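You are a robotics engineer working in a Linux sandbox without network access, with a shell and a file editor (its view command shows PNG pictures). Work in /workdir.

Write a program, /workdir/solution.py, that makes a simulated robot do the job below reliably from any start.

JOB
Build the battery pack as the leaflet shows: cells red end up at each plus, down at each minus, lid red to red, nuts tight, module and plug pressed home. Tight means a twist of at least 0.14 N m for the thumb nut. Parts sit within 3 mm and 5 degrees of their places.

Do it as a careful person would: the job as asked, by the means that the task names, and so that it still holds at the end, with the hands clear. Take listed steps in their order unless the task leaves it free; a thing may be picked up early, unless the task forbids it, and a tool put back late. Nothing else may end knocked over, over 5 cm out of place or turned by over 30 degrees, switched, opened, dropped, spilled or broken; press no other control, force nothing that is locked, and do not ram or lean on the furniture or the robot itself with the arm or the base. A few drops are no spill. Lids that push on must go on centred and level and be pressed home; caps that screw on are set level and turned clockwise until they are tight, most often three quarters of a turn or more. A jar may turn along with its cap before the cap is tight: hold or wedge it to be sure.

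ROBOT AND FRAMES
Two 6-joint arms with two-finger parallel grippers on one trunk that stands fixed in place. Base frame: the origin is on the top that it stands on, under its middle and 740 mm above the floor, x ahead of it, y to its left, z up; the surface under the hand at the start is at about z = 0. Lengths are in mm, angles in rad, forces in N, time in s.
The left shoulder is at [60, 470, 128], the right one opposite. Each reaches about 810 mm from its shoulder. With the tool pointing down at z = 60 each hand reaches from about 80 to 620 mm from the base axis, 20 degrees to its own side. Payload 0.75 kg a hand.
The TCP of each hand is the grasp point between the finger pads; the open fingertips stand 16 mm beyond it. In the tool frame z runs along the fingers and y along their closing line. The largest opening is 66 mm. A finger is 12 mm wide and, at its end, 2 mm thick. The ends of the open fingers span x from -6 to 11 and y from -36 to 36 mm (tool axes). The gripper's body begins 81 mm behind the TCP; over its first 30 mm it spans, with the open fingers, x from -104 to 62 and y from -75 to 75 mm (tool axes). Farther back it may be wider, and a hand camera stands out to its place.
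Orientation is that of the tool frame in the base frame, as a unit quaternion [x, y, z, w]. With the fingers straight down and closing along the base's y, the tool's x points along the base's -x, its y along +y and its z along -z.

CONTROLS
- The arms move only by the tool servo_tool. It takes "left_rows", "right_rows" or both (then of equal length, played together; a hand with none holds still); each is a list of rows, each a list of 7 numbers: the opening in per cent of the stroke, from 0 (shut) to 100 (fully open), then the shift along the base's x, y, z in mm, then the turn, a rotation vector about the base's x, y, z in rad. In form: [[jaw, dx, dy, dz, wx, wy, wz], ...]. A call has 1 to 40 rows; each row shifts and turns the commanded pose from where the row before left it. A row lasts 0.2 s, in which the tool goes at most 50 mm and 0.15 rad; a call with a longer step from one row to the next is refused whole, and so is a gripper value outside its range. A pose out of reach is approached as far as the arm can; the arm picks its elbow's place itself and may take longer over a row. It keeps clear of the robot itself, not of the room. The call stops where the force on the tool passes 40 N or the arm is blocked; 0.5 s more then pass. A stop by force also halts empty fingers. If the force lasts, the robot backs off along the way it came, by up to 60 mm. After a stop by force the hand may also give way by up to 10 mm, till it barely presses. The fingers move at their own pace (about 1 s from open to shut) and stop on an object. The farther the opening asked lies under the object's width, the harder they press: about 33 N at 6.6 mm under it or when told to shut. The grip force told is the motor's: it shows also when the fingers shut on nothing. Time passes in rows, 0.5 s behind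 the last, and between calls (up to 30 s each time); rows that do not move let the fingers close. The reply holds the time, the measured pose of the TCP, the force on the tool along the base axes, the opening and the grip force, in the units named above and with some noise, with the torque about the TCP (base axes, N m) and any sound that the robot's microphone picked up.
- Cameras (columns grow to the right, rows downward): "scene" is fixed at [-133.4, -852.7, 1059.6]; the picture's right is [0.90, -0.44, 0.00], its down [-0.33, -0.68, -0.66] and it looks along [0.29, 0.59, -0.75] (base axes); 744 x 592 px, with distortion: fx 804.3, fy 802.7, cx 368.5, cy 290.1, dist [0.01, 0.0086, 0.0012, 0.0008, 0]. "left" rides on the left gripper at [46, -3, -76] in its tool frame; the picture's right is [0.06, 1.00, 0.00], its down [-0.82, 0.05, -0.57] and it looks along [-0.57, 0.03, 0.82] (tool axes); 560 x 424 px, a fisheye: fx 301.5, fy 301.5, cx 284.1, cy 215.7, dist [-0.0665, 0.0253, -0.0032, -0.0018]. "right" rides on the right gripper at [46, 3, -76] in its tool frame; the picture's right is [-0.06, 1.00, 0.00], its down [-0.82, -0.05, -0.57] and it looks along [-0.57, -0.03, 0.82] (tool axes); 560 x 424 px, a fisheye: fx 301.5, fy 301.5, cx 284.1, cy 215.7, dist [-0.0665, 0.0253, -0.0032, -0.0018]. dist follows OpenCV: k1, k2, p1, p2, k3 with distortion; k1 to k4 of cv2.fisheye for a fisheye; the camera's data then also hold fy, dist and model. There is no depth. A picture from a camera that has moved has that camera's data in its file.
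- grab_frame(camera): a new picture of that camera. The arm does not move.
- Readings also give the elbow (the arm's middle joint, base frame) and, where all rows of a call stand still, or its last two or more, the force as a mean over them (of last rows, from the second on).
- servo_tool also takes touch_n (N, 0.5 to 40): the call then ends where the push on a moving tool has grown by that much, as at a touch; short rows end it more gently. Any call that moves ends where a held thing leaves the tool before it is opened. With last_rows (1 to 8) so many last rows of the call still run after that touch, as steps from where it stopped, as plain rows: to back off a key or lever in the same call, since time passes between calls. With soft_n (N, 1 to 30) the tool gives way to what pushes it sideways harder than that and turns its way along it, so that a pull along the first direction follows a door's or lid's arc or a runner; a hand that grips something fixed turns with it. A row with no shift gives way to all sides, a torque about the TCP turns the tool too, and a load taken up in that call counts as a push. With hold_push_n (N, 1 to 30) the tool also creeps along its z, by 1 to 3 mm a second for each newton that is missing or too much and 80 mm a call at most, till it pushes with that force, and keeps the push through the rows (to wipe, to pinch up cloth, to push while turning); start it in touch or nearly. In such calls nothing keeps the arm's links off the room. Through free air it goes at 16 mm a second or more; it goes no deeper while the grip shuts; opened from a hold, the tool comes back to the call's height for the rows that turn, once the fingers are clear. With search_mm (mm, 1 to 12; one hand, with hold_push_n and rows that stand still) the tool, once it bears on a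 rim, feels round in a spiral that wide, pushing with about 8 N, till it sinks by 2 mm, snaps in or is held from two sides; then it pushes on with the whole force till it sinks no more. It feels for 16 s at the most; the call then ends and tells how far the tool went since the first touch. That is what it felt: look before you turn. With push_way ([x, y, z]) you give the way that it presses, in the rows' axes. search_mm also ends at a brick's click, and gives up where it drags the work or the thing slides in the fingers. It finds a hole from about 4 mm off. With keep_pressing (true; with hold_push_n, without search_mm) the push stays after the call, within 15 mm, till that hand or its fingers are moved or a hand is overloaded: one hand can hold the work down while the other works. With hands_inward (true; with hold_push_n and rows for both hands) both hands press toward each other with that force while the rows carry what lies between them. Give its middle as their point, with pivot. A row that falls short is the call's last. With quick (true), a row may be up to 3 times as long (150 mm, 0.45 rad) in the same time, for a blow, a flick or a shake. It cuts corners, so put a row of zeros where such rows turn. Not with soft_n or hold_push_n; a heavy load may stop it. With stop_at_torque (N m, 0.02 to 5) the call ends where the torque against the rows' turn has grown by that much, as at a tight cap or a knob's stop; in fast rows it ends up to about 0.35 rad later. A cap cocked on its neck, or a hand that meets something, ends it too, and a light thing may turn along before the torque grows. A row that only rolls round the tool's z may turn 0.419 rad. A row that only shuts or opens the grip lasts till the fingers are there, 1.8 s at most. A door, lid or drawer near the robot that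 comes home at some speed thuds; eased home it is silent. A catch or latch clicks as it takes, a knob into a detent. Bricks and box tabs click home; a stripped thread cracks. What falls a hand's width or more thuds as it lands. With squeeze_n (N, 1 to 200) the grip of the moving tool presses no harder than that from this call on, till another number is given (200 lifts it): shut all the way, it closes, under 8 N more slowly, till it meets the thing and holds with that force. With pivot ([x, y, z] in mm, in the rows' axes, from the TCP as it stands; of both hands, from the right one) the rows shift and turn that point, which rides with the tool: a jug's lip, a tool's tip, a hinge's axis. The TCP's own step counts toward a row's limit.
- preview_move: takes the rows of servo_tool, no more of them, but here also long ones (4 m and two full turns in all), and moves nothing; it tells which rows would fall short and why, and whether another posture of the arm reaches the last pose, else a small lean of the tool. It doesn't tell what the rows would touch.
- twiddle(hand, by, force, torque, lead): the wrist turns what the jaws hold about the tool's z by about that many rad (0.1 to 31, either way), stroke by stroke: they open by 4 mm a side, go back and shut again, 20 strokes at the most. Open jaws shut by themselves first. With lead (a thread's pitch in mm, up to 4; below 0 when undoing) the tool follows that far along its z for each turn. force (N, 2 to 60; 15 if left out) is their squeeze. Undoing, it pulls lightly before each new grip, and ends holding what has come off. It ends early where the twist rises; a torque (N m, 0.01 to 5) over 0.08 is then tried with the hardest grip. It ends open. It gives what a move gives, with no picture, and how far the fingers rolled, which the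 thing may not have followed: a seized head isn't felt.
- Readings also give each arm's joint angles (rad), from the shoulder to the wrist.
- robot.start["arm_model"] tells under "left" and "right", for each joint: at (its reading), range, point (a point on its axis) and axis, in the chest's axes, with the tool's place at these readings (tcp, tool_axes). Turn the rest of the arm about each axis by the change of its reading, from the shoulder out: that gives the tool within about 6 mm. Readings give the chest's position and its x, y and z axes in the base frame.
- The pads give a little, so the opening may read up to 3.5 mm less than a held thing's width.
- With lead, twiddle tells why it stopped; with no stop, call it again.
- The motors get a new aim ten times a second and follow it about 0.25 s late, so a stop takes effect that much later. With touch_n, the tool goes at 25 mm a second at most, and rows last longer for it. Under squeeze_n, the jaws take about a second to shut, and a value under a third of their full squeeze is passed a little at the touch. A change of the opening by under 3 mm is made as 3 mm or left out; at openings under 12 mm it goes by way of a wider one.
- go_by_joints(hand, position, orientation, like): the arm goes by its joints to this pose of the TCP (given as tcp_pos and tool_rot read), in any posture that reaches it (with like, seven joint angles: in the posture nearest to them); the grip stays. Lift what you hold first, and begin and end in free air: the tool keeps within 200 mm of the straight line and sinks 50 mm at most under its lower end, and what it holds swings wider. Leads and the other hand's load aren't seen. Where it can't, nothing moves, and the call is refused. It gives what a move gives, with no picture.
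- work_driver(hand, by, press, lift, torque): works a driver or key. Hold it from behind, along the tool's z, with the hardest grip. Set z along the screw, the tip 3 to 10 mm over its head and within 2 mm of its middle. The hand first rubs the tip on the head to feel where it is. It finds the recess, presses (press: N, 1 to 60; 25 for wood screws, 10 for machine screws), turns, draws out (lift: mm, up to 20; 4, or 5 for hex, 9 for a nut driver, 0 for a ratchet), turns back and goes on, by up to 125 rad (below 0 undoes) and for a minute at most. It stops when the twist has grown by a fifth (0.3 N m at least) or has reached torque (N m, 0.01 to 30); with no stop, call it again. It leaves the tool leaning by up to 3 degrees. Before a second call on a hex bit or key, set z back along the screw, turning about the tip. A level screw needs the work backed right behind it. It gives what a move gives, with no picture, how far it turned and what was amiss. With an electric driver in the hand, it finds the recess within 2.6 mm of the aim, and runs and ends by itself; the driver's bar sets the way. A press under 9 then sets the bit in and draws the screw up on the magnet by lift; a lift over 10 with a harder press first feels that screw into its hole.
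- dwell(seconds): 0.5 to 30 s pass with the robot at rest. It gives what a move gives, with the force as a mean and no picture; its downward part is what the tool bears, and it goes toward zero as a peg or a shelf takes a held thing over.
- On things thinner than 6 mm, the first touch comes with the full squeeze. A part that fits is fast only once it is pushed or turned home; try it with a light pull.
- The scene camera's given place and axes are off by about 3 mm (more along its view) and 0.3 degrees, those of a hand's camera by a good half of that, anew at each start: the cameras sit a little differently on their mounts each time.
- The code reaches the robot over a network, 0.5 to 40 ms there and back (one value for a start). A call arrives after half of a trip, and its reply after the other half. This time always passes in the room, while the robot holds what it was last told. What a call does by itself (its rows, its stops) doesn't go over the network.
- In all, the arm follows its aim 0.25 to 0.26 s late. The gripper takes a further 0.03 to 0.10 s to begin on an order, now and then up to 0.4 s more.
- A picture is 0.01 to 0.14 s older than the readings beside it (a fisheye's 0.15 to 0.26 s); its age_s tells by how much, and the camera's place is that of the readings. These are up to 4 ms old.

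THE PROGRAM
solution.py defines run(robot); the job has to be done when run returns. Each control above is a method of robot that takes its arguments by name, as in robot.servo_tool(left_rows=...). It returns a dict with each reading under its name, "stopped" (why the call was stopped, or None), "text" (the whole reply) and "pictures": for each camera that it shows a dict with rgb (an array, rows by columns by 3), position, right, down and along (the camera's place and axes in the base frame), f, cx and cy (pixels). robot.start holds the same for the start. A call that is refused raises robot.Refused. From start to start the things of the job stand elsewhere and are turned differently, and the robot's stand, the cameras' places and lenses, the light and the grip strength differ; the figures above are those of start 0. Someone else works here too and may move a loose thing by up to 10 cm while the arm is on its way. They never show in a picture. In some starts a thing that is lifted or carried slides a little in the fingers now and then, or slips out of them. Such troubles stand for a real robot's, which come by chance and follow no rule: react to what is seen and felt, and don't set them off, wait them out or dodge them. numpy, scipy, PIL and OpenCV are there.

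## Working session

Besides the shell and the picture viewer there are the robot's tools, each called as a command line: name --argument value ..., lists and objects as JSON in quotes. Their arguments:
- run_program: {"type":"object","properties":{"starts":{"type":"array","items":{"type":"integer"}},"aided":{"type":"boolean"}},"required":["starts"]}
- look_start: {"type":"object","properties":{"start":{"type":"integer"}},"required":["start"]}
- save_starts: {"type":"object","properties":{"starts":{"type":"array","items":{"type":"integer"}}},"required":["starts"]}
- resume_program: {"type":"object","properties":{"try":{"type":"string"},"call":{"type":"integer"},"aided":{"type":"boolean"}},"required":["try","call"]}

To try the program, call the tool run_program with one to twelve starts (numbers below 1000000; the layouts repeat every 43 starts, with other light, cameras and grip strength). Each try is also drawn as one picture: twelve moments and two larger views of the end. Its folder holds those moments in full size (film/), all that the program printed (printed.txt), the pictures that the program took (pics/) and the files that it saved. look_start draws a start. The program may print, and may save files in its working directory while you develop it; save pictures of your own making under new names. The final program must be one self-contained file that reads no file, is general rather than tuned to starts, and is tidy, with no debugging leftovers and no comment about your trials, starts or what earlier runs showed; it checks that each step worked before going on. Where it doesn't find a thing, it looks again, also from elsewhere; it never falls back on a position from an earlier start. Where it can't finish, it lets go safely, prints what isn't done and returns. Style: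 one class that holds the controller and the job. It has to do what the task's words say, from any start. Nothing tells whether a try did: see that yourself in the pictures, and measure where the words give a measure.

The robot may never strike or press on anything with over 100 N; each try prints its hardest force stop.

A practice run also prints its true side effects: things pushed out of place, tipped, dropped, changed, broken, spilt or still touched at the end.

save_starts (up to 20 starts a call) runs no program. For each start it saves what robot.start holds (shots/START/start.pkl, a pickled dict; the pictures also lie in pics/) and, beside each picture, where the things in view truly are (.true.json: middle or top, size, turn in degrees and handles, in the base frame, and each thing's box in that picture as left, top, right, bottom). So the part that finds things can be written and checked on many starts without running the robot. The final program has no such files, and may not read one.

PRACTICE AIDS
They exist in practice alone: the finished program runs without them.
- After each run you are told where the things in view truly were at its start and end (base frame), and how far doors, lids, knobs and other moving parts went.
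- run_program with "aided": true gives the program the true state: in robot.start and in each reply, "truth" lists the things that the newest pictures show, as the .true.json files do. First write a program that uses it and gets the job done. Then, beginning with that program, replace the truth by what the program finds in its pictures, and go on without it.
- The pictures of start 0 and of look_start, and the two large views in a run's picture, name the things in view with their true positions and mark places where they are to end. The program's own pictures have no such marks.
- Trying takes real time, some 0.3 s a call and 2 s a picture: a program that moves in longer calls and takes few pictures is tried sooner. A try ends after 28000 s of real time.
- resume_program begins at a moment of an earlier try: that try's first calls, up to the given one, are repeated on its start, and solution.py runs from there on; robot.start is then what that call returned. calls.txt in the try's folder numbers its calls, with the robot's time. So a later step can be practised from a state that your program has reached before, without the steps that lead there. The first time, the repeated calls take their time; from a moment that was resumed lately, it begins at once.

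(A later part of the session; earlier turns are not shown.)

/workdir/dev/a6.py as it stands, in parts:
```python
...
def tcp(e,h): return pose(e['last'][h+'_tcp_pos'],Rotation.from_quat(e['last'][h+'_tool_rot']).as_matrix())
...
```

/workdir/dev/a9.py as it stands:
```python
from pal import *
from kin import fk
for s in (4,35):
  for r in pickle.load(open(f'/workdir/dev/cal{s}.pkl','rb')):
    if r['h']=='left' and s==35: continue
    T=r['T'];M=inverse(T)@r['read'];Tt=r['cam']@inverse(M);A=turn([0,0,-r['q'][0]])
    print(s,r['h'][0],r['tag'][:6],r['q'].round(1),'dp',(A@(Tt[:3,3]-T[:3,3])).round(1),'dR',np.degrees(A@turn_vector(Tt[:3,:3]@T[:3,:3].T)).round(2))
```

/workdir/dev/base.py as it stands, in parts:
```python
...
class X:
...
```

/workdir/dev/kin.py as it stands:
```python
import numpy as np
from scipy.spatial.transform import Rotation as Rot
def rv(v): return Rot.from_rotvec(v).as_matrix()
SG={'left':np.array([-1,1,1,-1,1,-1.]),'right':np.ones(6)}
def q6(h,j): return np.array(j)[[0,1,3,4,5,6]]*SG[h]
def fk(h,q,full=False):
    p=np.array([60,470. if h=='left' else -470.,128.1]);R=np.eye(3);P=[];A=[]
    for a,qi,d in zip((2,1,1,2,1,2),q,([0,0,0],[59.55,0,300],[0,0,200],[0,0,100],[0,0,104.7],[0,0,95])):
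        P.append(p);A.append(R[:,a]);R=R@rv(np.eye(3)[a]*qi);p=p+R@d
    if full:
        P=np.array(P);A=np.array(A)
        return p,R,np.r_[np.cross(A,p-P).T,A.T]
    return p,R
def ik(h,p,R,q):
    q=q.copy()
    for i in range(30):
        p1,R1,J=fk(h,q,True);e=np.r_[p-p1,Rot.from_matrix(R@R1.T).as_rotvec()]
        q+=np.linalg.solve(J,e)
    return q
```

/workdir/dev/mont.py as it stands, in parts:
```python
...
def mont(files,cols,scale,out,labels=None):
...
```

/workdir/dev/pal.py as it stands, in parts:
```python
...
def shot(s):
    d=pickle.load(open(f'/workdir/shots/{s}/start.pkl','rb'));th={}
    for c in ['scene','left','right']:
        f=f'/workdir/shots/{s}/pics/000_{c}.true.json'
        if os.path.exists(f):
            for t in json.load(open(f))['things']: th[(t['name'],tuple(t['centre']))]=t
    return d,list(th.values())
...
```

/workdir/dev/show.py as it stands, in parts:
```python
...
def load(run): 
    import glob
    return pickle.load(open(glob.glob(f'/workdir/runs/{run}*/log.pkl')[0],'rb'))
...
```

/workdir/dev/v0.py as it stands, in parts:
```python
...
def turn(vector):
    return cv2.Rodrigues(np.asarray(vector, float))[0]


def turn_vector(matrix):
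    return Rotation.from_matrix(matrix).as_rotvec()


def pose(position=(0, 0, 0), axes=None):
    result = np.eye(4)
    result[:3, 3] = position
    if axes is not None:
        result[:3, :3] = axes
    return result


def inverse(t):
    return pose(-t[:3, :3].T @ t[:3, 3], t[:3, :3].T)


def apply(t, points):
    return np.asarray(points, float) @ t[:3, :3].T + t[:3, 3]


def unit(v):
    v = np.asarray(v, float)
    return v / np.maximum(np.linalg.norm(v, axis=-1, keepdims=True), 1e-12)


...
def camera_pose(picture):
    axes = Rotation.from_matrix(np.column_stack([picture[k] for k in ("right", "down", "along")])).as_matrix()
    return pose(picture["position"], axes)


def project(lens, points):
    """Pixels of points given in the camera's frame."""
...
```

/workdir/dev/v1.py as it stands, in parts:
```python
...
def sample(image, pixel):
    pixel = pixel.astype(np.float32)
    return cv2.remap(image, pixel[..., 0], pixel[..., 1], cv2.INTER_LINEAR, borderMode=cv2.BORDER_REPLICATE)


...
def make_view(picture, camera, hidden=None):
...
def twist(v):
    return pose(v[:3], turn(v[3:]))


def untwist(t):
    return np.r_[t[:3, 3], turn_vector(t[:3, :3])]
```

```bash
cd /workdir; export OMP_NUM_THREADS=1; python dev/a9.py; cat dev/a3.py dev/a7.py; python -c "
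import pickle
d=pickle.load(open('shots/4/start.pkl','rb'));print(d.keys());print(d['arm_model']);print(d['text'])"
```

```text
4 r cell c [ 1.4  0.1  1.8 -0.4  0.9  0.3] dp [5.6 4.2 6.3] dR [-2.36 -0.93  1.  ]
4 r same [ 1.4  0.1  1.8 -0.4  0.9  0.4] dp [6.2 4.  6.7] dR [-2.34 -0.98  1.09]
4 r same [ 1.5  0.1  1.8 -0.4  0.9  0.3] dp [6.  4.5 6.7] dR [-2.09 -0.91  1.04]
4 r same [ 1.4  0.1  1.8 -0.4  0.9  0.3] dp [5.9 3.8 6.5] dR [-2.31 -0.94  1.01]
4 r same [ 1.5  0.   1.8 -0.4  0.9  0.4] dp [5.8 4.  6.7] dR [-2.32 -1.08  1.04]
4 r same [ 1.4  0.1  1.8 -0.4  0.9  0.3] dp [6.1 4.  6.7] dR [-2.22 -0.91  0.94]
4 r same [ 1.5  0.1  1.8 -0.4  0.9  0.4] dp [6.5 4.4 6.8] dR [-2.35 -1.02  1.09]
4 r cell c [1.1 0.4 1.2 0.1 1.3 0.9] dp [2.4 1.5 0.1] dR [-3.12 -0.29 -0.15]
4 r cell c [ 1.5  0.6  1.  -0.4  1.5  1.1] dp [5.8 3.8 5.4] dR [-3.37 -1.26 -0.18]
4 r cell c [ 1.1  0.4  1.3  0.2  1.3 -0.8] dp [ 3.3  0.8 -1.6] dR [-3.3  -0.08  0.04]
4 r cell c [ 1.1  0.3  1.4  0.2  1.2 -0.3] dp [2.6 1.7 1.1] dR [-3.48 -0.26 -0.06]
4 r cell c [ 1.1  0.3  1.6  0.2  0.9 -0.4] dp [2.3 2.3 0.1] dR [-2.95 -0.15  0.61]
4 r contac [ 0.9 -0.6  2.4 -0.1  0.9  0.7] dp [1.9 0.4 2.7] dR [-3.13 -1.14  0.53]
4 r same [ 0.9 -0.5  2.4 -0.1  0.9  0.7] dp [1.9 0.7 2.6] dR [-3.14 -1.16  0.69]
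4 r same [ 0.9 -0.5  2.4 -0.1  0.9  0.7] dp [1.6 0.7 2.7] dR [-3.36 -1.06  0.56]
4 r same [ 0.9 -0.5  2.4 -0.1  0.9  0.7] dp [2.  1.1 2.3] dR [-3.26 -1.01  0.55]
4 r same [ 0.9 -0.6  2.4 -0.1  0.9  0.7] dp [2.4 1.1 2.7] dR [-3.29 -0.95  0.54]
4 r same [ 0.9 -0.5  2.4 -0.1  0.9  0.7] dp [2.  0.9 2.5] dR [-3.13 -1.02  0.54]
4 r same [ 0.9 -0.5  2.4 -0.1  0.9  0.7] dp [2.1 0.7 2.7] dR [-3.15 -0.98  0.63]
4 r contac [ 1.   0.2  1.7 -0.3  1.6  1.9] dp [4.1 1.  2.8] dR [-4.11 -1.57  1.05]
4 r contac [ 0.3 -0.2  2.2  0.5  1.2 -1.2] dp [-4.1 -2.7 -6. ] dR [-3.43 -0.47  0.98]
4 r contac [0.4 0.  1.9 0.3 1.4 0.7] dp [-2.5 -2.8 -3.6] dR [-3.8  -0.43  0.51]
4 r contac [ 1.  -0.1  1.9 -0.2  1.3 -0.2] dp [ 5.2 -1.9  3.5] dR [-2.94 -1.08  0.56]
4 r contac [ 0.2 -0.1  2.2  0.6  1.3 -2.5] dp [-4.5 -1.6 -5.9] dR [-4.01 -0.15  1.23]
4 r contac [ 0.7 -0.1  2.   0.1  1.2 -0.6] dp [ 2.1 -2.4 -0.3] dR [-3.35 -0.79  0.71]
4 r yellow [ 1.  -0.3  2.2  0.5  1.  -0.9] dp [-0.4 -1.4 -3.9] dR [-2.79  0.08  0.84]
4 r same [ 0.9 -0.3  2.3  0.5  1.  -0.9] dp [-0.4 -1.4 -3.8] dR [-2.84  0.24  0.87]
4 r same [ 1.  -0.3  2.2  0.5  1.  -0.9] dp [-0.3 -1.4 -3.5] dR [-2.85  0.1   0.76]
4 r same [ 0.9 -0.3  2.2  0.6  1.  -0.9] dp [-0.7 -1.2 -4.1] dR [-2.89  0.15  0.81]
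4 r same [ 1.  -0.3  2.3  0.5  1.  -0.9] dp [-0.3 -1.8 -3.7] dR [-2.82  0.07  0.87]
4 r same [ 0.9 -0.3  2.2  0.5  1.  -0.9] dp [-0.4 -1.2 -3.6] dR [-2.9   0.13  0.77]
4 r same [ 1.  -0.3  2.3  0.5  1.  -0.9] dp [-0.4 -1.7 -3.9] dR [-2.82  0.18  0.9 ]
4 r yellow [ 1.4  0.3  1.5  0.   1.5 -0.9] dp [ 6.3 -2.2 -0. ] dR [-3.35 -0.44  0.34]
4 r yellow [ 1.4  0.4  1.3  0.1  1.7 -0.5] dp [ 5.4 -1.8 -0.2] dR [-3.78 -0.46  0.17]
4 r yellow [1.3 0.1 1.9 0.1 1.2 0.5] dp [ 3.  -2.1  0. ] dR [-2.77 -0.34  0.68]
4 r yellow [ 1.5  0.5  1.3 -0.1  1.7  0.2] dp [ 6.  -1.4  2. ] dR [-3.39 -0.77  0.32]
4 r yellow [ 1.5  0.2  1.5 -0.1  1.6  2.2] dp [6.3 0.5 2.4] dR [-3.65 -0.79  0.38]
4 r yellow [ 1.2  0.1  1.7  0.3  1.4 -0.5] dp [ 3.3 -2.  -2.3] dR [-3.31 -0.06  0.25]
4 l cell c [-1.2  0.5  1.1  0.   1.6 -0.4] dp [ 1.7 -8.2  0.1] dR [-1.7  -1.52  3.51]
4 l same [-1.2  0.5  1.1  0.   1.6 -0.4] dp [ 2.4 -8.  -0.1] dR [-1.63 -1.51  3.48]
4 l same [-1.2  0.5  1.1  0.   1.6 -0.4] dp [ 1.9 -8.2  0.3] dR [-1.8  -1.44  3.5 ]
4 l same [-1.2  0.5  1.1  0.   1.6 -0.4] dp [ 2.  -8.1  0.3] dR [-1.73 -1.47  3.52]
4 l same [-1.2  0.5  1.1  0.   1.6 -0.5] dp [ 1.8 -8.   0.3] dR [-1.73 -1.52  3.51]
4 l same [-1.2  0.5  1.1 -0.   1.6 -0.4] dp [ 1.9 -8.4  0.6] dR [-1.76 -1.5   3.5 ]
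4 l same [-1.2  0.5  1.1  0.   1.6 -0.4] dp [ 1.8 -8.1  0.1] dR [-1.73 -1.53  3.51]
4 l cell c [-1.2  0.2  1.6  0.1  1.2 -2.7] dp [ 2.6 -9.1  0.9] dR [-2.56 -1.85  3.86]
4 l cell c [-1.2  0.1  1.8  0.   0.9  0.3] dp [-0.5 -5.6  1.8] dR [-2.57 -1.56  4.19]
4 l cell c [-1.2  0.3  1.4  0.1  1.4  0.6] dp [ 2.  -7.8  0.5] dR [-1.97 -1.6   3.51]
4 l cell c [-1.4  0.   1.8  0.3  0.9 -0.4] dp [-0.3 -9.5 -0.7] dR [-2.82 -1.53  3.56]
4 l cell c [-1.   0.6  1.  -0.2  1.7  0.4] dp [ 2.4 -5.   3.1] dR [-1.25 -0.85  3.82]
4 l cell c [-1.1  0.6  0.9 -0.1  1.8  0.3] dp [ 2.6 -6.8  1.4] dR [-1.61 -1.21  3.2 ]
4 l cell c [-1.4 -0.   1.9  0.4  0.9 -0.5] dp [-0.6 -9.8 -0.3] dR [-2.95 -1.54  3.56]
4 l cell c [-1.2  0.8  0.7  0.   1.9  2.2] dp [ 5.  -5.7 -2.6] dR [-1.64 -1.65  2.97]
4 l cell c [-1.   0.   1.8 -0.2  1.   0.2] dp [ 0.9 -6.3  5.5] dR [-2.16 -0.76  4.37]
4 l cell s [-0.4 -0.5  2.3 -0.5  1.4  1.1] dp [ 1.5 -3.4  6.1] dR [-2.03 -0.94  4.82]
4 l same [-0.4 -0.5  2.3 -0.5  1.3  1.1] dp [ 1.6 -3.9  5.9] dR [-2.   -0.99  4.78]
4 l same [-0.4 -0.5  2.4 -0.5  1.4  1.1] dp [ 1.7 -3.5  5.7] dR [-2.04 -0.91  4.84]
4 l same [-0.4 -0.5  2.3 -0.5  1.4  1.1] dp [ 1.6 -3.9  6.1] dR [-1.91 -0.94  4.83]
4 l same [-0.4 -0.5  2.4 -0.5  1.3  1.1] dp [ 1.4 -3.7  6.1] dR [-2.04 -0.97  4.78]
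4 l same [-0.4 -0.5  2.4 -0.5  1.4  1.1] dp [ 1.1 -3.8  6.2] dR [-1.92 -0.97  4.79]
4 l same [-0.4 -0.5  2.3 -0.5  1.3  1.1] dp [ 1.6 -3.5  6.2] dR [-2.02 -0.93  4.79]
4 l cell s [-1.2 -0.1  1.8 -0.   1.6  1.6] dp [  2.6 -11.2  -0.5] dR [-1.29 -1.72  3.85]
4 l cell s [-1.  -0.2  1.9 -0.1  1.5  0. ] dp [  0.8 -11.    1.5] dR [-1.59 -1.66  3.84]
4 l cell s [-1.  -0.4  2.2 -0.1  1.3 -0.6] dp [  0.6 -11.2   2.1] dR [-1.89 -1.38  4.01]
4 l cell s [-1.5 -0.6  2.4  0.3  1.1  0.2] dp [  0.9 -13.5  -1.8] dR [-2.07 -1.6   3.41]
35 r cell c [ 1.5 -0.   1.9 -0.4  0.9  0.4] dp [ 1.8 -0.4  7. ] dR [-3.63 -0.14  1.9 ]
35 r same [ 1.5 -0.   1.9 -0.4  0.9  0.4] dp [ 2.  -0.   6.2] dR [-3.71 -0.07  2.01]
35 r same [ 1.5 -0.   1.9 -0.4  0.9  0.4] dp [ 1.9 -0.   6.6] dR [-3.65 -0.14  1.87]
35 r same [ 1.5 -0.   1.9 -0.4  0.9  0.4] dp [2.  0.2 7. ] dR [-3.66 -0.15  1.9 ]
35 r same [ 1.5 -0.1  1.9 -0.4  0.9  0.4] dp [ 1.7 -0.   6.9] dR [-3.68 -0.11  1.94]
35 r same [ 1.5 -0.   1.9 -0.4  0.9  0.4] dp [ 1.9 -0.   6.5] dR [-3.65 -0.18  1.91]
35 r same [ 1.5 -0.   1.9 -0.4  0.9  0.4] dp [2.1 0.3 6.7] dR [-3.68 -0.06  1.99]
35 r cell c [1.1 0.3 1.4 0.1 1.2 0.9] dp [ 0.2 -2.1  1.2] dR [-4.1   0.4   1.05]
35 r cell c [ 1.5  0.5  1.2 -0.4  1.5  1.1] dp [ 4.7 -0.1  9. ] dR [-4.07 -0.33  0.79]
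35 r cell c [ 1.3  0.6  0.7 -0.1  1.8 -1.2] dp [ 2.2 -3.1  5. ] dR [-4.77  0.13 -0.87]
35 r cell c [ 1.1  0.3  1.5  0.3  1.2 -0.8] dp [-2.9 -4.4 -2.1] dR [-4.41  0.01  1.13]
35 r cell c [ 1.5  0.8  0.7 -0.5  1.9  2. ] dp [6.7 1.8 8.7] dR [-4.6  -0.61 -0.05]
35 r cell c [ 1.1  0.1  1.6  0.2  1.1 -0.3] dp [-3.  -3.8 -1.2] dR [-4.2  -0.02  1.01]
35 r cell c [ 1.3  0.7  0.8 -0.1  1.8  2.4] dp [ 6.  -1.6  3.3] dR [-4.72  0.26 -0.27]
35 r cell c [ 1.1  0.1  1.8  0.2  0.9 -0.4] dp [-3.5 -2.1 -1.9] dR [-3.96  0.04  1.87]
35 r cell c [ 1.2  0.6  0.8  0.1  1.8 -1.8] dp [ 3.1 -3.4  2.1] dR [-5.18  0.41 -0.52]
35 r contac [ 0.9 -0.5  2.4 -0.1  0.9  0.7] dp [ 1.3 -4.   4.4] dR [-4.12  0.08  1.69]
35 r same [ 0.9 -0.5  2.4 -0.1  0.9  0.7] dp [ 1.4 -4.2  4.3] dR [-3.97  0.16  1.87]
35 r same [ 0.9 -0.5  2.4 -0.1  0.9  0.7] dp [ 1.3 -3.9  4.1] dR [-4.07  0.09  1.78]
35 r same [ 0.9 -0.5  2.4 -0.1  0.9  0.7] dp [ 1.2 -3.9  4.1] dR [-4.04  0.14  1.8 ]
35 r same [ 0.9 -0.5  2.4 -0.1  0.9  0.7] dp [ 1.6 -4.3  4.3] dR [-3.92  0.13  1.88]
35 r same [ 0.9 -0.5  2.4 -0.1  0.9  0.7] dp [ 1.1 -4.   3.7] dR [-3.97  0.01  1.83]
35 r same [ 0.9 -0.5  2.4 -0.1  0.9  0.7] dp [ 1.6 -4.6  4.2] dR [-3.88  0.17  1.96]
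35 r contac [ 1.   0.2  1.7 -0.3  1.6  1.9] dp [ 7.3 -5.1  6.4] dR [-4.41 -0.1   2.04]
35 r contac [ 0.3 -0.2  2.2  0.5  1.2 -1.2] dp [-4.8 -6.7 -4.7] dR [-4.21  0.9   2.6 ]
35 r contac [0.4 0.1 1.8 0.3 1.4 0.7] dp [-0.5 -5.2 -1. ] dR [-4.74  0.73  1.93]
35 r contac [ 1.  -0.1  1.9 -0.2  1.3 -0.2] dp [ 4.1 -6.7  6.6] dR [-4.2   0.25  1.72]
35 r contac [ 0.2 -0.1  2.1  0.6  1.3 -2.4] dp [-3.9 -7.1 -5.4] dR [-4.6   0.86  2.73]
35 r contac [ 0.7 -0.   2.   0.1  1.2 -0.6] dp [ 0.7 -6.4  2.4] dR [-4.56  0.41  2.05]
35 r yellow [ 0.4 -0.5  2.4  0.5  1.2 -1. ] dp [-3.7 -8.7 -4.2] dR [-4.4   0.94  2.14]
35 r same [ 0.4 -0.5  2.4  0.5  1.1 -1. ] dp [-4.3 -8.6 -4. ] dR [-4.3   0.9   2.25]
35 r same [ 0.4 -0.5  2.4  0.5  1.1 -1. ] dp [-3.9 -8.7 -3.8] dR [-4.39  0.93  2.11]
35 r same [ 0.4 -0.5  2.4  0.5  1.1 -1. ] dp [-3.9 -8.4 -4. ] dR [-4.39  0.97  2.14]
35 r same [ 0.4 -0.5  2.4  0.5  1.1 -1. ] dp [-4.1 -8.7 -3.5] dR [-4.41  0.92  2.17]
35 r same [ 0.4 -0.5  2.4  0.5  1.2 -1. ] dp [-3.8 -8.5 -4.3] dR [-4.38  0.95  2.18]
35 r same [ 0.4 -0.5  2.4  0.5  1.1 -1. ] dp [-3.7 -9.1 -3.7] dR [-4.37  1.    2.22]
35 r yellow [ 1.   0.1  1.9  0.   1.5 -0.9] dp [ 3.4 -8.5  3.4] dR [-4.8   0.94  2.  ]
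35 r yellow [ 1.   0.2  1.7  0.1  1.6 -0.5] dp [ 3.6 -7.8  2.8] dR [-4.85  1.06  1.97]
35 r yellow [ 0.9 -0.2  2.1  0.1  1.2  0.4] dp [ 0.4 -7.4  1.8] dR [-3.96  0.69  2.16]
35 r yellow [ 1.1  0.2  1.7 -0.1  1.6  0.3] dp [ 4.7 -6.9  4.8] dR [-4.52  0.67  1.79]
35 r yellow [ 1.2 -0.   1.8 -0.1  1.5  2.2] dp [ 6.1 -7.7  5.9] dR [-4.29  0.18  1.68]
35 r yellow [ 0.7 -0.1  2.   0.3  1.3 -0.6] dp [-0.5 -8.4  0. ] dR [-4.51  0.81  1.87]
import sys;sys.path.insert(0,'dev')
from plot import *;from kin import *;import pickle
from base import tool
np.set_printoptions(precision=2,suppress=True,linewidth=150)
T,_=pickle.load(open('runs/007_start0/steps.pkl','rb'))
p=np.array([250,-200,200.]);R=tool(55,0)
Q=[];QC=[];PC=[];PM=[];F=[]
for d,pos,rot,j,f,t,c in T:
    p=p+d[:3];R=rv(d[3:])@R
    Rm=Rot.from_quat(rot).as_matrix()
    q=q6('right',j);qc=ik('right',p,R,q);Q.append(q);QC.append(qc);PC.append(p);PM.append(pos);F.append(fk('right',q,True)[2].T@np.r_[np.array(f)/1000,t])
Q=np.array(Q);QC=np.array(QC);PC=np.array(PC);PM=np.array(PM);F=np.array(F);n=np.arange(len(Q))
plot([(f'q{j+1} mrad',[(n,(QC[:,j]-QC[0,j])*1e3),(n,(Q[:,j]-QC[0,j])*1e3)]) for j in range(6)]+[('xyz'[j],[(n,PC[:,j]),(n,PM[:,j])]) for j in range(3)]+[(f'tau{j+1} vs err',[((Q[:,j]-QC[:,j])*1e3,F[:,j],'.')]) for j in range(6)])
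from pal import *
from kin import fk,ik,q6
P,parts,cams=pickle.load(open('/workdir/dev/ba6.pkl','rb'));L=load('006')[4:]
SH=shapes(P);placed=[(SH[k],T) for k,T in parts]
for e,(cam,read) in zip(L,cams):
    h=e['cam'];T=tcp(e,h);M=inverse(T)@read;Tt=cam@inverse(M)
    v=view_of(e);v.camera=cam;r=fit_cam(v,placed,np.r_[5,5,5,.04,.04,.04],search=False)
    q=ik(h,T[:3,3],T[:3,:3],q6(h,e['last'][h+'_joint angles']));qt=ik(h,Tt[:3,3],Tt[:3,:3],q)
    sd=np.sqrt(np.diag(np.linalg.inv(v.H)))
    print(h[0],e['tag'][:4],'%.2f'%r[0],'sd %.1f'%sd[:3].max(),'q',q,'dq',((qt-q)*1e3).round().astype(int),'dp',(Tt[:3,3]-T[:3,3]).round(1),'dR',np.degrees(turn_vector(Tt[:3,:3]@T[:3,:3].T)).round(1))
dict_keys(['stopped', 'text', 'clock', 'left_tcp_pos', 'left_tool_rot', 'left_force', 'left_torque', 'left_grip_width', 'left_finger_force', 'left_joint angles', 'left_elbow', 'right_tcp_pos', 'right_tool_rot', 'right_force', 'right_torque', 'right_grip_width', 'right_finger_force', 'right_joint angles', 'right_elbow', 'chest position', 'chest axes', 'pictures', 'arm_model'])
{'left': {'at': [0.8875, 0.21974, 0.0, 1.12644, 0.00175, 1.81759, 0.88087], 'range': [[-3.05433, 3.05433], [-1.81514, 1.22173], [0.0, 0.0], [0.03491, 3.10669], [-3.05433, 3.05433], [-1.8326, 2.19911], [-3.05433, 3.05433]], 'point': [[60.0, 470.0, -48.0], [60.0, 470.0, 0.0], [60.0, 470.0, 0.0], [138.0, 374.2, 279.8], [261.1, 223.0, 324.4], [322.6, 147.4, 346.7], [321.0, 149.1, 241.9]], 'axis': [[0.0, 0.0, -1.0], [0.7755, 0.6313, 0.0], [0.0, 0.0, 0.0], [0.7755, 0.6313, 0.0], [-0.6155, 0.7561, -0.2227], [0.7758, 0.631, -0.0017], [0.0153, -0.0162, 0.9998]], 'slides': [False, False, False, False, False, False, False], 'tcp': [319.6, 150.6, 147.0], 'tool_axes': [[-0.9999, 0.0061, 0.0146], [0.0064, 0.9999, 0.0161], [-0.0145, 0.0162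, -0.9998]]}, 'right': {'at': [0.90356, 0.31084, 0.0, 0.99519, 0.00157, 1.85738, 0.8978], 'range': [[-3.05433, 3.05433], [-1.81514, 1.22173], [0.0, 0.0], [0.03491, 3.10669], [-3.05433, 3.05433], [-1.8326, 2.19911], [-3.05433, 3.05433]], 'point': [[60.0, -470.0, -48.0], [60.0, -470.0, 0.0], [60.0, -470.0, 0.0], [151.9, -353.4, 267.4], [271.3, -201.8, 319.8], [331.0, -125.9, 346.0], [329.5, -127.6, 241.2]], 'axis': [[0.0, 0.0, 1.0], [-0.7855, 0.6188, 0.0], [0.0, 0.0, 0.0], [-0.7855, 0.6188, 0.0], [0.5973, 0.7582, 0.2617], [-0.7858, 0.6185, 0.0015], [-0.0147, -0.0163, -0.9998]], 'slides': [False, False, False, False, False, False, False], 'tcp': [328.2, -129.2, 146.3], 'tool_axes': [[-0.9999, -0.0052, 0.014], [-0.0054, 0.9999, -0.0162], [-0.0139, -0.0163, -0.9998]]}}
clock: 0.0
left_tcp_pos: [319.6, 150.6, 275.0]
left_tool_rot: [0.004, 1.0, 0.008, -0.007]
left_force: [-0.6, 1.3, -0.9]
left_torque: [-0.01, 0.02, 0.0]
left_grip_width: 66.1
left_finger_force: 0.1
left_joint angles: [0.888, 0.22, 0.0, 1.126, 0.002, 1.817, 0.881]
left_elbow: [137.9, 374.1, 408.2]
right_tcp_pos: [328.3, -129.3, 274.4]
right_tool_rot: [-0.003, 1.0, -0.008, -0.007]
right_force: [-0.6, 1.0, -0.8]
right_torque: [-0.04, -0.02, 0.0]
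right_grip_width: 66.1
right_finger_force: 0.0
right_joint angles: [0.904, 0.311, 0.0, 0.995, 0.002, 1.857, 0.897]
right_elbow: [151.9, -352.9, 395.2]
chest position: [0.0, -0.2, 128.2]
chest axes: [[1.0, -0.0002, 0.0], [0.0002, 1.0, 0.0], [0.0, 0.0, 1.0]]
```

```bash
cd /workdir; export OMP_NUM_THREADS=1; cat > dev/b1.py <<'E'
import sys;sys.path.insert(0,'/workdir/dev')
from v0 import *
from kin import fk
import pickle
np.set_printoptions(precision=2,suppress=True,linewidth=200)
def skew(v): return np.array([[0,-v[2],v[1]],[v[2],0,-v[0]],[-v[1],v[0],0]])
def chain(h,q):
    p=np.array([60,470. if h=='left' else -470.,128.1]);R=np.eye(3);F=[]
    for a,qi,d in zip((2,1,1,2,1,2),q,([0,0,0],[59.55,0,300],[0,0,200],[0,0,100],[0,0,104.7],[0,0,95])):
        R=R@turn(np.eye(3)[a]*qi);F.append((p,R,R[:,a]));p=p+R@d
    return F,p,R
def feats(r,which):
    F,p,R=chain(r['h'],r['q']);q=r['q']
    J=np.array([np.r_[np.cross(a,p-o),a] for o,_,a in F]).T
    com=[(F[i][0]+(F[i+1][0] if i<5 else p))/2 for i in range(6)];m=[0,.8,.8,.3,.4,.8]
    tau=np.array([sum(m[k]*np.cross(com[k]-F[i][0],[0,0,-9.81e-3])@F[i][2] for k in range(i,6)) for i in range(6)])
    out=[];sg=[]
    def add(M,s): out.append(M);sg.append(np.broadcast_to(s,M.shape[1]))
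    if 'q' in which: add(J,.05)
    if 'm' in which: add(np.block([[R,np.zeros((3,3))],[np.zeros((3,3)),R]]),[2,2,2,.01,.01,.01])
    if 'b' in which: add(np.block([[np.eye(3),-skew(p-F[0][0])],[np.zeros((3,3)),np.eye(3)]]),[3,3,3,.01,.01,.01])
    if 'g' in which: add(J*tau,.02)
    if 's' in which: add(J*np.tanh(tau/.1),.02)
    if 'l' in which: add(J*q,.03)
    if 'h' in which: add(J*np.sin(q),.03);add(J*np.cos(q),.03)
    if '2' in which: add(J*np.sin(2*q),.01);add(J*np.cos(2*q),.01)
    if 'p' in which: add(J*np.array([1,1,1,0,0,0])[:,None],.03)
    if 'k' in which:
        for o,Rj,a in F: add(np.block([[Rj,-skew(p-o)@Rj],[np.zeros((3,3)),Rj]]),[2,2,2,.01,.01,.01])
    return np.hstack(out),np.concatenate(sg)
def data(s,h):
    out=[]
    for r in pickle.load(open(f'/workdir/dev/cal{s}.pkl','rb')):
        if r['h']!=h or r['tag']=='same': continue
        T=r['T'];M=inverse(T)@r['read'];Tt=r['cam']@inverse(M)
        r['y']=np.r_[Tt[:3,3]-T[:3,3],turn_vector(Tt[:3,:3]@T[:3,:3].T)]
        Rc=r['cam'][:3,:3];A=np.block([[Rc,-skew(Tt[:3,3]-r['cam'][:3,3])@Rc],[np.zeros((3,3)),Rc]])
        r['W']=np.linalg.inv(A@np.linalg.inv(r['H'])@A.T+np.diag([.3,.3,.3,.002,.002,.002])**2)
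        out.append(r)
    return out
if __name__=='__main__':
  for which in sys.argv[1:]:
    res=[];ev=0;X=[]
    for s in (4,21,28,35):
        for h in ('left','right'):
            D=data(s,h)
            if len(D)<5: continue
            Fs=[feats(r,which) for r in D];sg=Fs[0][1]
            Hs=[f.T@r['W']@f for (f,_),r in zip(Fs,D)];bs=[f.T@r['W']@r['y'] for (f,_),r in zip(Fs,D)]
            H=sum(Hs)+np.diag(sg**-2.);b=sum(bs);x=np.linalg.solve(H,b);X.append(x)
            ev+=-.5*(sum(r['y']@r['W']@r['y'] for r in D)-b@x+np.linalg.slogdet(H*np.outer(sg,sg))[1])
            for i,r in enumerate(D): res.append(r['y']-Fs[i][0]@np.linalg.solve(H-Hs[i],b-bs[i]))
    res=np.array(res)*[1,1,1,57,57,57]
    print(which,'ev %.0f'%ev,np.sqrt((res**2).mean(0)),np.median(abs(res),0))
E
python dev/b1.py q qm qmb qmg qms qml qmh qmh2 qmp qmbp qmk qmkp qmbg qmbl qmbh qmbgl qmbglp qmkghp qmkgslh2p
```

```text
q ev -5968 [1.95 2.05 1.31 0.34 0.41 0.17] [1.22 1.25 0.82 0.22 0.29 0.08]
qm ev -2251 [1.19 1.02 0.86 0.31 0.35 0.16] [0.6  0.68 0.46 0.2  0.25 0.11]
qmb ev -1178 [0.63 0.67 0.59 0.26 0.25 0.13] [0.43 0.38 0.39 0.17 0.18 0.07]
qmg ev -2112 [1.17 1.   0.71 0.32 0.36 0.15] [0.57 0.62 0.37 0.2  0.26 0.09]
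qms ev -2242 [1.16 1.01 0.86 0.32 0.37 0.15] [0.57 0.64 0.48 0.21 0.28 0.1 ]
qml ev -1932 [1.01 0.93 0.7  0.3  0.36 0.18] [0.5  0.57 0.39 0.21 0.26 0.1 ]
qmh ev -1900 [1.03 0.93 0.75 0.31 0.36 0.21] [0.46 0.55 0.42 0.22 0.26 0.1 ]
qmh2 ev -1938 [1.06 0.94 0.83 0.36 0.37 0.44] [0.44 0.54 0.44 0.22 0.26 0.12]
qmp ev -1935 [1.11 1.06 0.83 0.28 0.28 0.14] [0.6  0.69 0.5  0.17 0.22 0.08]
qmbp ev -1170 [0.59 0.65 0.52 0.26 0.25 0.12] [0.34 0.34 0.33 0.17 0.19 0.06]
qmk ev -1521 [0.83 0.94 0.68 0.31 0.28 0.13] [0.56 0.59 0.48 0.19 0.18 0.07]
qmkp ev -1428 [0.82 0.88 0.67 0.27 0.28 0.12] [0.46 0.57 0.46 0.17 0.19 0.07]
qmbg ev -1200 [0.6  0.67 0.57 0.25 0.25 0.13] [0.36 0.36 0.37 0.2  0.19 0.06]
qmbl ev -1242 [0.6  0.68 0.59 0.25 0.26 0.14] [0.38 0.35 0.35 0.16 0.19 0.07]
qmbh ev -1262 [0.63 0.66 0.62 0.24 0.26 0.14] [0.35 0.37 0.39 0.16 0.2  0.08]
qmbgl ev -1255 [0.61 0.67 0.56 0.25 0.25 0.14] [0.35 0.36 0.38 0.17 0.18 0.08]
qmbglp ev -1269 [0.62 0.69 0.53 0.24 0.25 0.13] [0.34 0.39 0.37 0.17 0.17 0.07]
qmkghp ev -1462 [0.75 0.9  0.66 0.26 0.27 0.15] [0.42 0.55 0.43 0.15 0.18 0.08]
qmkgslh2p ev -1570 [0.77 0.94 0.73 0.31 0.29 0.39] [0.4  0.58 0.46 0.16 0.18 0.09]
```

```bash
cd /workdir; export OMP_NUM_THREADS=1; cat > dev/b2.py <<'E'
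from b1 import *
from scipy.optimize import least_squares
def model(x,r):
    F,p,R=chain(r['h'],r['q']+x[:6])
    o=F[0][0]
    return pose(o+x[12:15],turn(x[15:18]))@pose(p-o,R)@pose(x[6:9],turn(x[9:12]))
def res1(x,r):
    T=r['T'];Tt=r['cam']@inverse(inverse(T)@r['read']);m=model(x,r)
    return np.r_[Tt[:3,3]-m[:3,3],turn_vector(Tt[:3,:3]@m[:3,:3].T)]
def fit(D,sg,x0):
    L=[np.linalg.cholesky(r['W']).T for r in D]
    return least_squares(lambda x:np.concatenate([l@res1(x,r) for l,r in zip(L,D)]+[x/sg]),x0,x_scale=sg,loss='soft_l1',f_scale=2)
if __name__=='__main__':
  for sg in (np.r_[[.05]*6,2,2,2,.005,.005,.005,10,10,10,.01,.01,.01],np.r_[[.05]*6,2,2,2,.005,.005,.005,10,10,10,1e-4,1e-4,1e-4]):
    for s in (4,21,28,35):
        for h in ('left','right'):
            D=data(s,h)
            if len(D)<5: continue
            o=fit(D,sg,np.zeros(18));x=o.x;e=np.array([res1(x,r) for r in D])*[1,1,1,57,57,57]
            print(s,h[0],len(D),'%.0f'%o.cost,np.degrees(x[:6]),x[6:9],np.degrees(x[9:12]),x[12:15].round(1),np.degrees(x[15:]),'|',np.sqrt((e**2).mean(0)))
E
python dev/b2.py
```

```text
4 l 15 45 [ 0.91  0.45  0.51 -2.97 -2.3  -2.33] [ 1.15  0.21 -3.17] [-0.17  0.17 -0.02] [-6.3  1.   1.3] [ 0.13 -1.    0.04] | [0.34 0.44 0.54 0.17 0.14 0.05]
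4 r 20 73 [ 1.   -0.57 -0.05 -3.56 -0.57  1.53] [ 0.31 -1.26 -1.8 ] [-0.12  0.03  0.01] [-3.8  3.5 -1.4] [-0.49  0.28  0.04] | [0.52 0.36 0.65 0.2  0.25 0.07]
21 l 15 100 [ 0.1  -0.41 -0.06  0.53  1.3  -0.44] [-0.74  0.79  1.37] [ 0.19 -0.14 -0.  ] [ 3.1 -1.1  2.1] [0.41 0.68 0.  ] | [0.59 0.68 0.37 0.33 0.23 0.13]
21 r 12 59 [-1.04  0.23  0.19  2.68 -0.33  0.54] [ 2.56  1.17 -5.39] [-0.18 -0.17  0.01] [-1.  -1.7  1.1] [ 0.23  0.05 -0.04] | [0.57 0.56 0.53 0.26 0.27 0.15]
28 l 16 62 [ 0.64 -0.15  0.17 -1.85 -0.19  1.05] [-2.35  0.96  1.48] [-0.04 -0.09  0.01] [-0.1  2.2  0.6] [0.08 0.09 0.03] | [0.51 0.39 0.65 0.19 0.19 0.12]
28 r 20 65 [-0.66 -0.11 -0.24  1.96 -0.73  0.67] [ 1.69  1.62 -3.33] [-0.19  0.06  0.01] [-2.9 -1.2 -1.3] [ 0.04  0.16 -0.03] | [0.6  0.37 0.5  0.18 0.23 0.06]
35 l 15 82 [ 0.18 -0.11  0.09 -0.62 -0.59  1.93] [-0.94  1.93 -2.91] [0.07 0.23 0.02] [-0.9  0.7  2.3] [0.64 0.05 0.01] | [0.42 0.74 0.45 0.19 0.16 0.2 ]
35 r 24 120 [ 1.55 -0.05  0.15 -4.75  0.08  1.31] [ 1.2   0.32 -5.09] [-0.03  0.13  0.01] [ 2.2  2.4 -0.6] [-0.13  0.21  0.06] | [0.51 0.71 0.48 0.27 0.25 0.12]
4 l 15 121 [ 1.03  0.15  0.56 -2.38 -2.22 -2.29] [ 1.08 -0.08 -3.41] [-0.46  0.13 -0.02] [-8.4 -0.6  1.1] [ 0. -0.  0.] | [0.75 0.54 1.05 0.3  0.28 0.08]
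4 r 20 85 [ 1.04 -0.03 -0.04 -3.55 -0.65  1.53] [ 0.18 -1.27 -1.74] [-0.13  0.13  0.01] [-3.9  3.2 -1.4] [-0.  0.  0.] | [0.49 0.34 0.57 0.2  0.33 0.08]
21 l 15 118 [ 0.11  0.28 -0.12  0.35  1.22 -0.43] [-0.87  0.91  2.1 ] [ 0.44 -0.02 -0.  ] [ 3.3 -0.3  2.6] [-0.  0.  0.] | [0.56 0.67 0.51 0.4  0.26 0.16]
21 r 12 61 [-1.09  0.06  0.17  2.75 -0.29  0.54] [ 2.59  1.14 -5.46] [-0.23 -0.23  0.01] [-0.9 -1.7  1. ] [ 0.  0. -0.] | [0.58 0.52 0.46 0.25 0.3  0.15]
28 l 16 62 [ 0.66 -0.05  0.18 -1.87 -0.2   1.05] [-2.35  0.97  1.5 ] [-0.03 -0.08  0.01] [0.  2.2 0.7] [-0.  0.  0.] | [0.5  0.39 0.66 0.19 0.2  0.12]
28 r 20 69 [-0.7  -0.12 -0.2   2.04 -0.72  0.65] [ 1.69  1.6  -3.54] [-0.25  0.05  0.01] [-2.7 -1.  -1.5] [ 0.  0. -0.] | [0.59 0.37 0.64 0.18 0.23 0.06]
35 l 15 106 [ 0.13  0.52  0.14 -0.46 -0.67  1.88] [-0.89  1.78 -2.56] [-0.07  0.22  0.02] [-0.9  0.7  3.2] [ 0. -0.  0.] | [0.49 0.76 0.66 0.21 0.26 0.2 ]
35 r 24 125 [ 1.61  0.1   0.19 -4.72  0.06  1.31] [ 1.16  0.29 -5.18] [-0.06  0.17  0.01] [ 2.3  2.4 -0.9] [0. 0. 0.] | [0.53 0.69 0.52 0.28 0.27 0.13]
```

```bash
cd /workdir; export OMP_NUM_THREADS=1; cat > dev/b3.py <<'E'
from pal import *
L=load('007');print([(i,e['tag'],e['cam'],e['last'].get(e['cam']+'_grip_width')) for i,e in enumerate(L)])
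d,_=shot(35);im=d['pictures']['right']['rgb'][:,:,::-1]
g=lambda im:np.clip(255*(im/255.)**.5,0,255).astype(np.uint8)
d2,_=shot(21)
mont([g(im[100:,:280]),g(d2['pictures']['left']['rgb'][100:,280:,::-1])],2,2.6,'dev/m1.png')
E
python dev/b3.py
```

```text
[(0, 'f', 'right', 66.1), (1, 'fl', 'left', 66.1), (2, 'f', 'right', 53.1), (3, 'fl', 'left', 53.1), (4, 'f', 'right', 40.0), (5, 'fl', 'left', 40.0), (6, 'f', 'right', 29.9), (7, 'fl', 'left', 29.9), (8, 'f', 'right', 20.0), (9, 'fl', 'left', 20.0), (10, 'f', 'right', 13.0), (11, 'fl', 'left', 13.0), (12, 'f', 'right', 6.1), (13, 'fl', 'left', 6.1), (14, 'f', 'right', 0.0), (15, 'fl', 'left', 0.0)]
```

View /workdir/dev/m1.png

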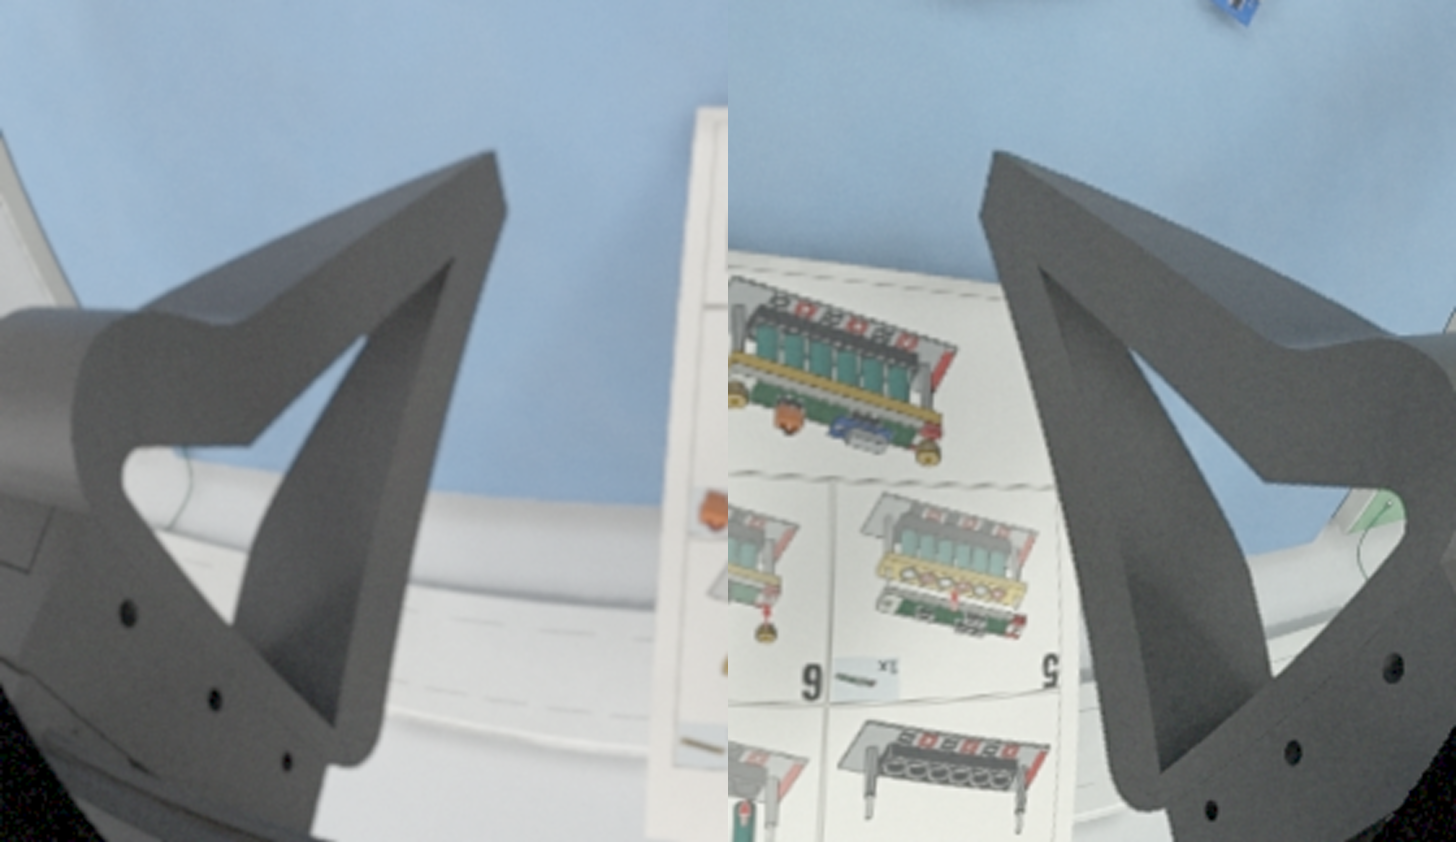

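```bash
cd /workdir; export OMP_NUM_THREADS=1; cat > dev/b4.py <<'E'
from pal import *
from scipy.optimize import least_squares
# lines: (a,b) endpoints, finger on the side given by sign
LN=np.array([[[9.9,2.5,15],[19,20,-28]],[[9,0,16],[.7,0,16]],[[-.4,.1,15],[-22,6,-45]]],float)
def pts(LN,op):
    A=[];B=[];S=[];I=[]
    for s in (1,-1):
        for i,(a,b) in enumerate(LN):
            n=30 if i!=1 else 12
            t=np.linspace(0,1,n)[:,None]
            A.append((a+(b-a)*t+[0,op/2,0])*[1,s,1]);B.append(np.tile((b-a)*[1,s,1],(n,1)));S+= [s]*n;I+=[i]*n
    return np.concatenate(A),unit(np.concatenate(B)),np.array(S),np.array(I)
def measure(v,mount,LN,op,reach):
    P,Tn,S,I=pts(LN,op);inv=inverse(mount)
    px=project(v.lens,apply(inv,P));al=unit(project(v.lens,apply(inv,P+.1*Tn))-px);n=al[:,::-1]*[1,-1]*(-S)[:,None]*np.where(I==0,1,-1)[:,None]
    o=np.arange(-2*reach-4,2*reach+5)/2
    line=sample(v.rgb,px[:,None]+o[None,:,None]*n[:,None]).sum(2)/3
    lin=line**2/128;sl=(lin[:,2:]-lin[:,:-2]);k=(np.log(line[:,4:]+8)-np.log(line[:,:-4]+8))[:,2:-2].argmax(1)+3
    r=np.arange(len(k))
    for _ in range(2): k=np.clip(k+np.stack([sl[r,k-1],sl[r,k],sl[r,k+1]],1).argmax(1)-1,2,sl.shape[1]-3)
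    a,b,c=sl[r,k-2],sl[r,k],sl[r,k+2];off=o[k+1]+(.5*(a-c)/np.minimum(a-2*b+c,-1e-3)).clip(-.6,.6)
    return px+off[:,None]*n,n,np.clip(b/25,0,1)
G=[]
for s in range(47):
    d,_=shot(s)
    for h in ('left','right'):
        e=dict(cam=h,reply=d,last=d);G.append((s,h,[e]))
L=load('007')
for h in ('left','right'): G.append((-1,h,[e for e in L if e['cam']==h and e['last'][h+'_grip_width']>10]))
V=[]
for s,h,es in G:
    vs=[]
    for e in es:
        p=e['reply']['pictures'][h];v=make_view(p,None);v.op=e['last'][h+'_grip_width'];vs.append(v)
    V.append(Record(s=s,h=h,vs=vs,m0=inverse(tcp(e,h))@camera_pose(p),d=np.zeros(6)))
sg=np.r_[1.5,1.5,3,.003,.003,.003]
free=[(0,0,0),(0,0,1),(0,1,0),(0,1,1),(1,0,1),(1,0,2),(1,1,1),(1,1,2),(2,0,0),(2,0,1),(2,1,0),(2,1,1)]
def res(g,LN,d):
    inv=inverse(g.m0@twist(d))
    return np.concatenate([((project(v.lens,apply(inv,pts(LN,v.op)[0]))-v.px)*v.n).sum(1) for v in g.vs])
for it,reach in enumerate((16,12,8,5,3,3,3,3)):
    H=np.eye(12)/(4 if it>1 else .01);b=np.zeros(12);st=[]
    for g in V:
        for v in g.vs: v.px,v.n,v.w=measure(v,g.m0@twist(g.d),LN,v.op,reach)
        r=res(g,LN,g.d);w=np.concatenate([v.w for v in g.vs])/(1+(r/(reach/3 if it<4 else .5))**2)
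        Jd=np.stack([(res(g,LN,g.d+e*sg*.01)-r)/.01 for e in np.eye(6)],1)/sg
        Jl=[]
        for f in free: L2=LN.copy();L2[f]+=.01;Jl.append((res(g,L2,g.d)-r)/.01)
        Jl=np.stack(Jl,1);A=np.linalg.inv(Jd.T@(Jd*w[:,None])+np.diag(sg**-2.));B=Jd.T@(Jl*w[:,None]);c=Jd.T@(w*r)+g.d/sg**2
        H+=Jl.T@(Jl*w[:,None])-B.T@A@B;b+=Jl.T@(w*r)-B.T@A@c;g.t=(A,B,c);st.append(np.median(abs(r)))
    x=-np.linalg.solve(H,b)
    for f,xi in zip(free,x): LN[f]+=xi
    for g in V: A,B,c=g.t;g.d=g.d-A@(c+B@x)
    print(it,np.median(st),np.max(st))
print(LN.round(2).tolist());D=np.array([g.d for g in V]);print(D.mean(0),D.std(0),np.degrees(D[:,3:]).std(0),np.sqrt(np.diag(V[0].t[0])))
for g in V:
    if g.s in (4,21,28,35,0,-1): print(g.s,g.h,untwist(g.m0@twist(g.d)@inverse(g.m0))*[1,1,1,57,57,57])
ims=[]
for g in (V[71],V[42]):
    v=g.vs[0];im=np.clip(255*(v.rgb[:,:,::-1]/255.)**.5,0,255).astype(np.uint8);im=cv2.resize(im,None,fx=2,fy=2)
    for p in project(v.lens,apply(inverse(g.m0@twist(g.d)),pts(LN,v.op)[0])): cv2.circle(im,tuple((p*2+.5).round().astype(int)),1,(255,0,255),-1)
    ims.append(im[260:])
mont(ims,1,1,'dev/m1.png')
E
python dev/b4.py
```

```text
0 9.596572071313862 12.158713944256306
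1 6.474425769411028 8.801967389881614
2 3.8560917917638973 5.724237993359575
3 2.562196283601222 3.583484569564462
4 1.800084337592136 2.4732507592998494
5 1.8216866515576862 2.5829513520002374
6 1.8448183909058593 2.684267714619639
7 1.8240439333021614 2.8649852238595366
[[[11.55, 0.02, 15.0], [22.71, 10.58, -28.0]], [[9.0, 0.55, 17.01], [0.7, -2.02, 16.13]], [[-0.13, -2.53, 15.0], [-22.91, 4.04, -45.0]]]
[ 0.21 -0.02 -0.05  0.    0.   -0.  ] [1.05 1.07 2.85 0.   0.   0.  ] [0.03 0.02 0.03] [0.47 0.55 1.53 0.   0.   0.  ]
0 left [-1.01 -1.55  1.09  0.03 -0.01  0.04]
0 right [-1.03 -1.31 -0.42  0.03 -0.02  0.01]
4 left [ 1.16 -0.29  0.12  0.02  0.03  0.  ]
4 right [ 0.55 -0.37  0.67  0.02  0.02 -0.01]
21 left [ 0.97  0.7   0.2  -0.02  0.01 -0.01]
21 right [-1.25  2.39 -0.58 -0.05 -0.02 -0.01]
28 left [-1.19  0.35  2.48  0.    0.    0.01]
28 right [ 3.17  2.96 -3.24 -0.04  0.01 -0.05]
35 left [-2.05 -0.48  1.78  0.01 -0.01 -0.  ]
35 right [-0.34  1.74 -0.38 -0.02  0.01 -0.03]
-1 left [-3.39 -0.45 11.52  0.04  0.06 -0.04]
-1 right [-3.85 -0.84  8.11 -0.04  0.05  0.05]
```

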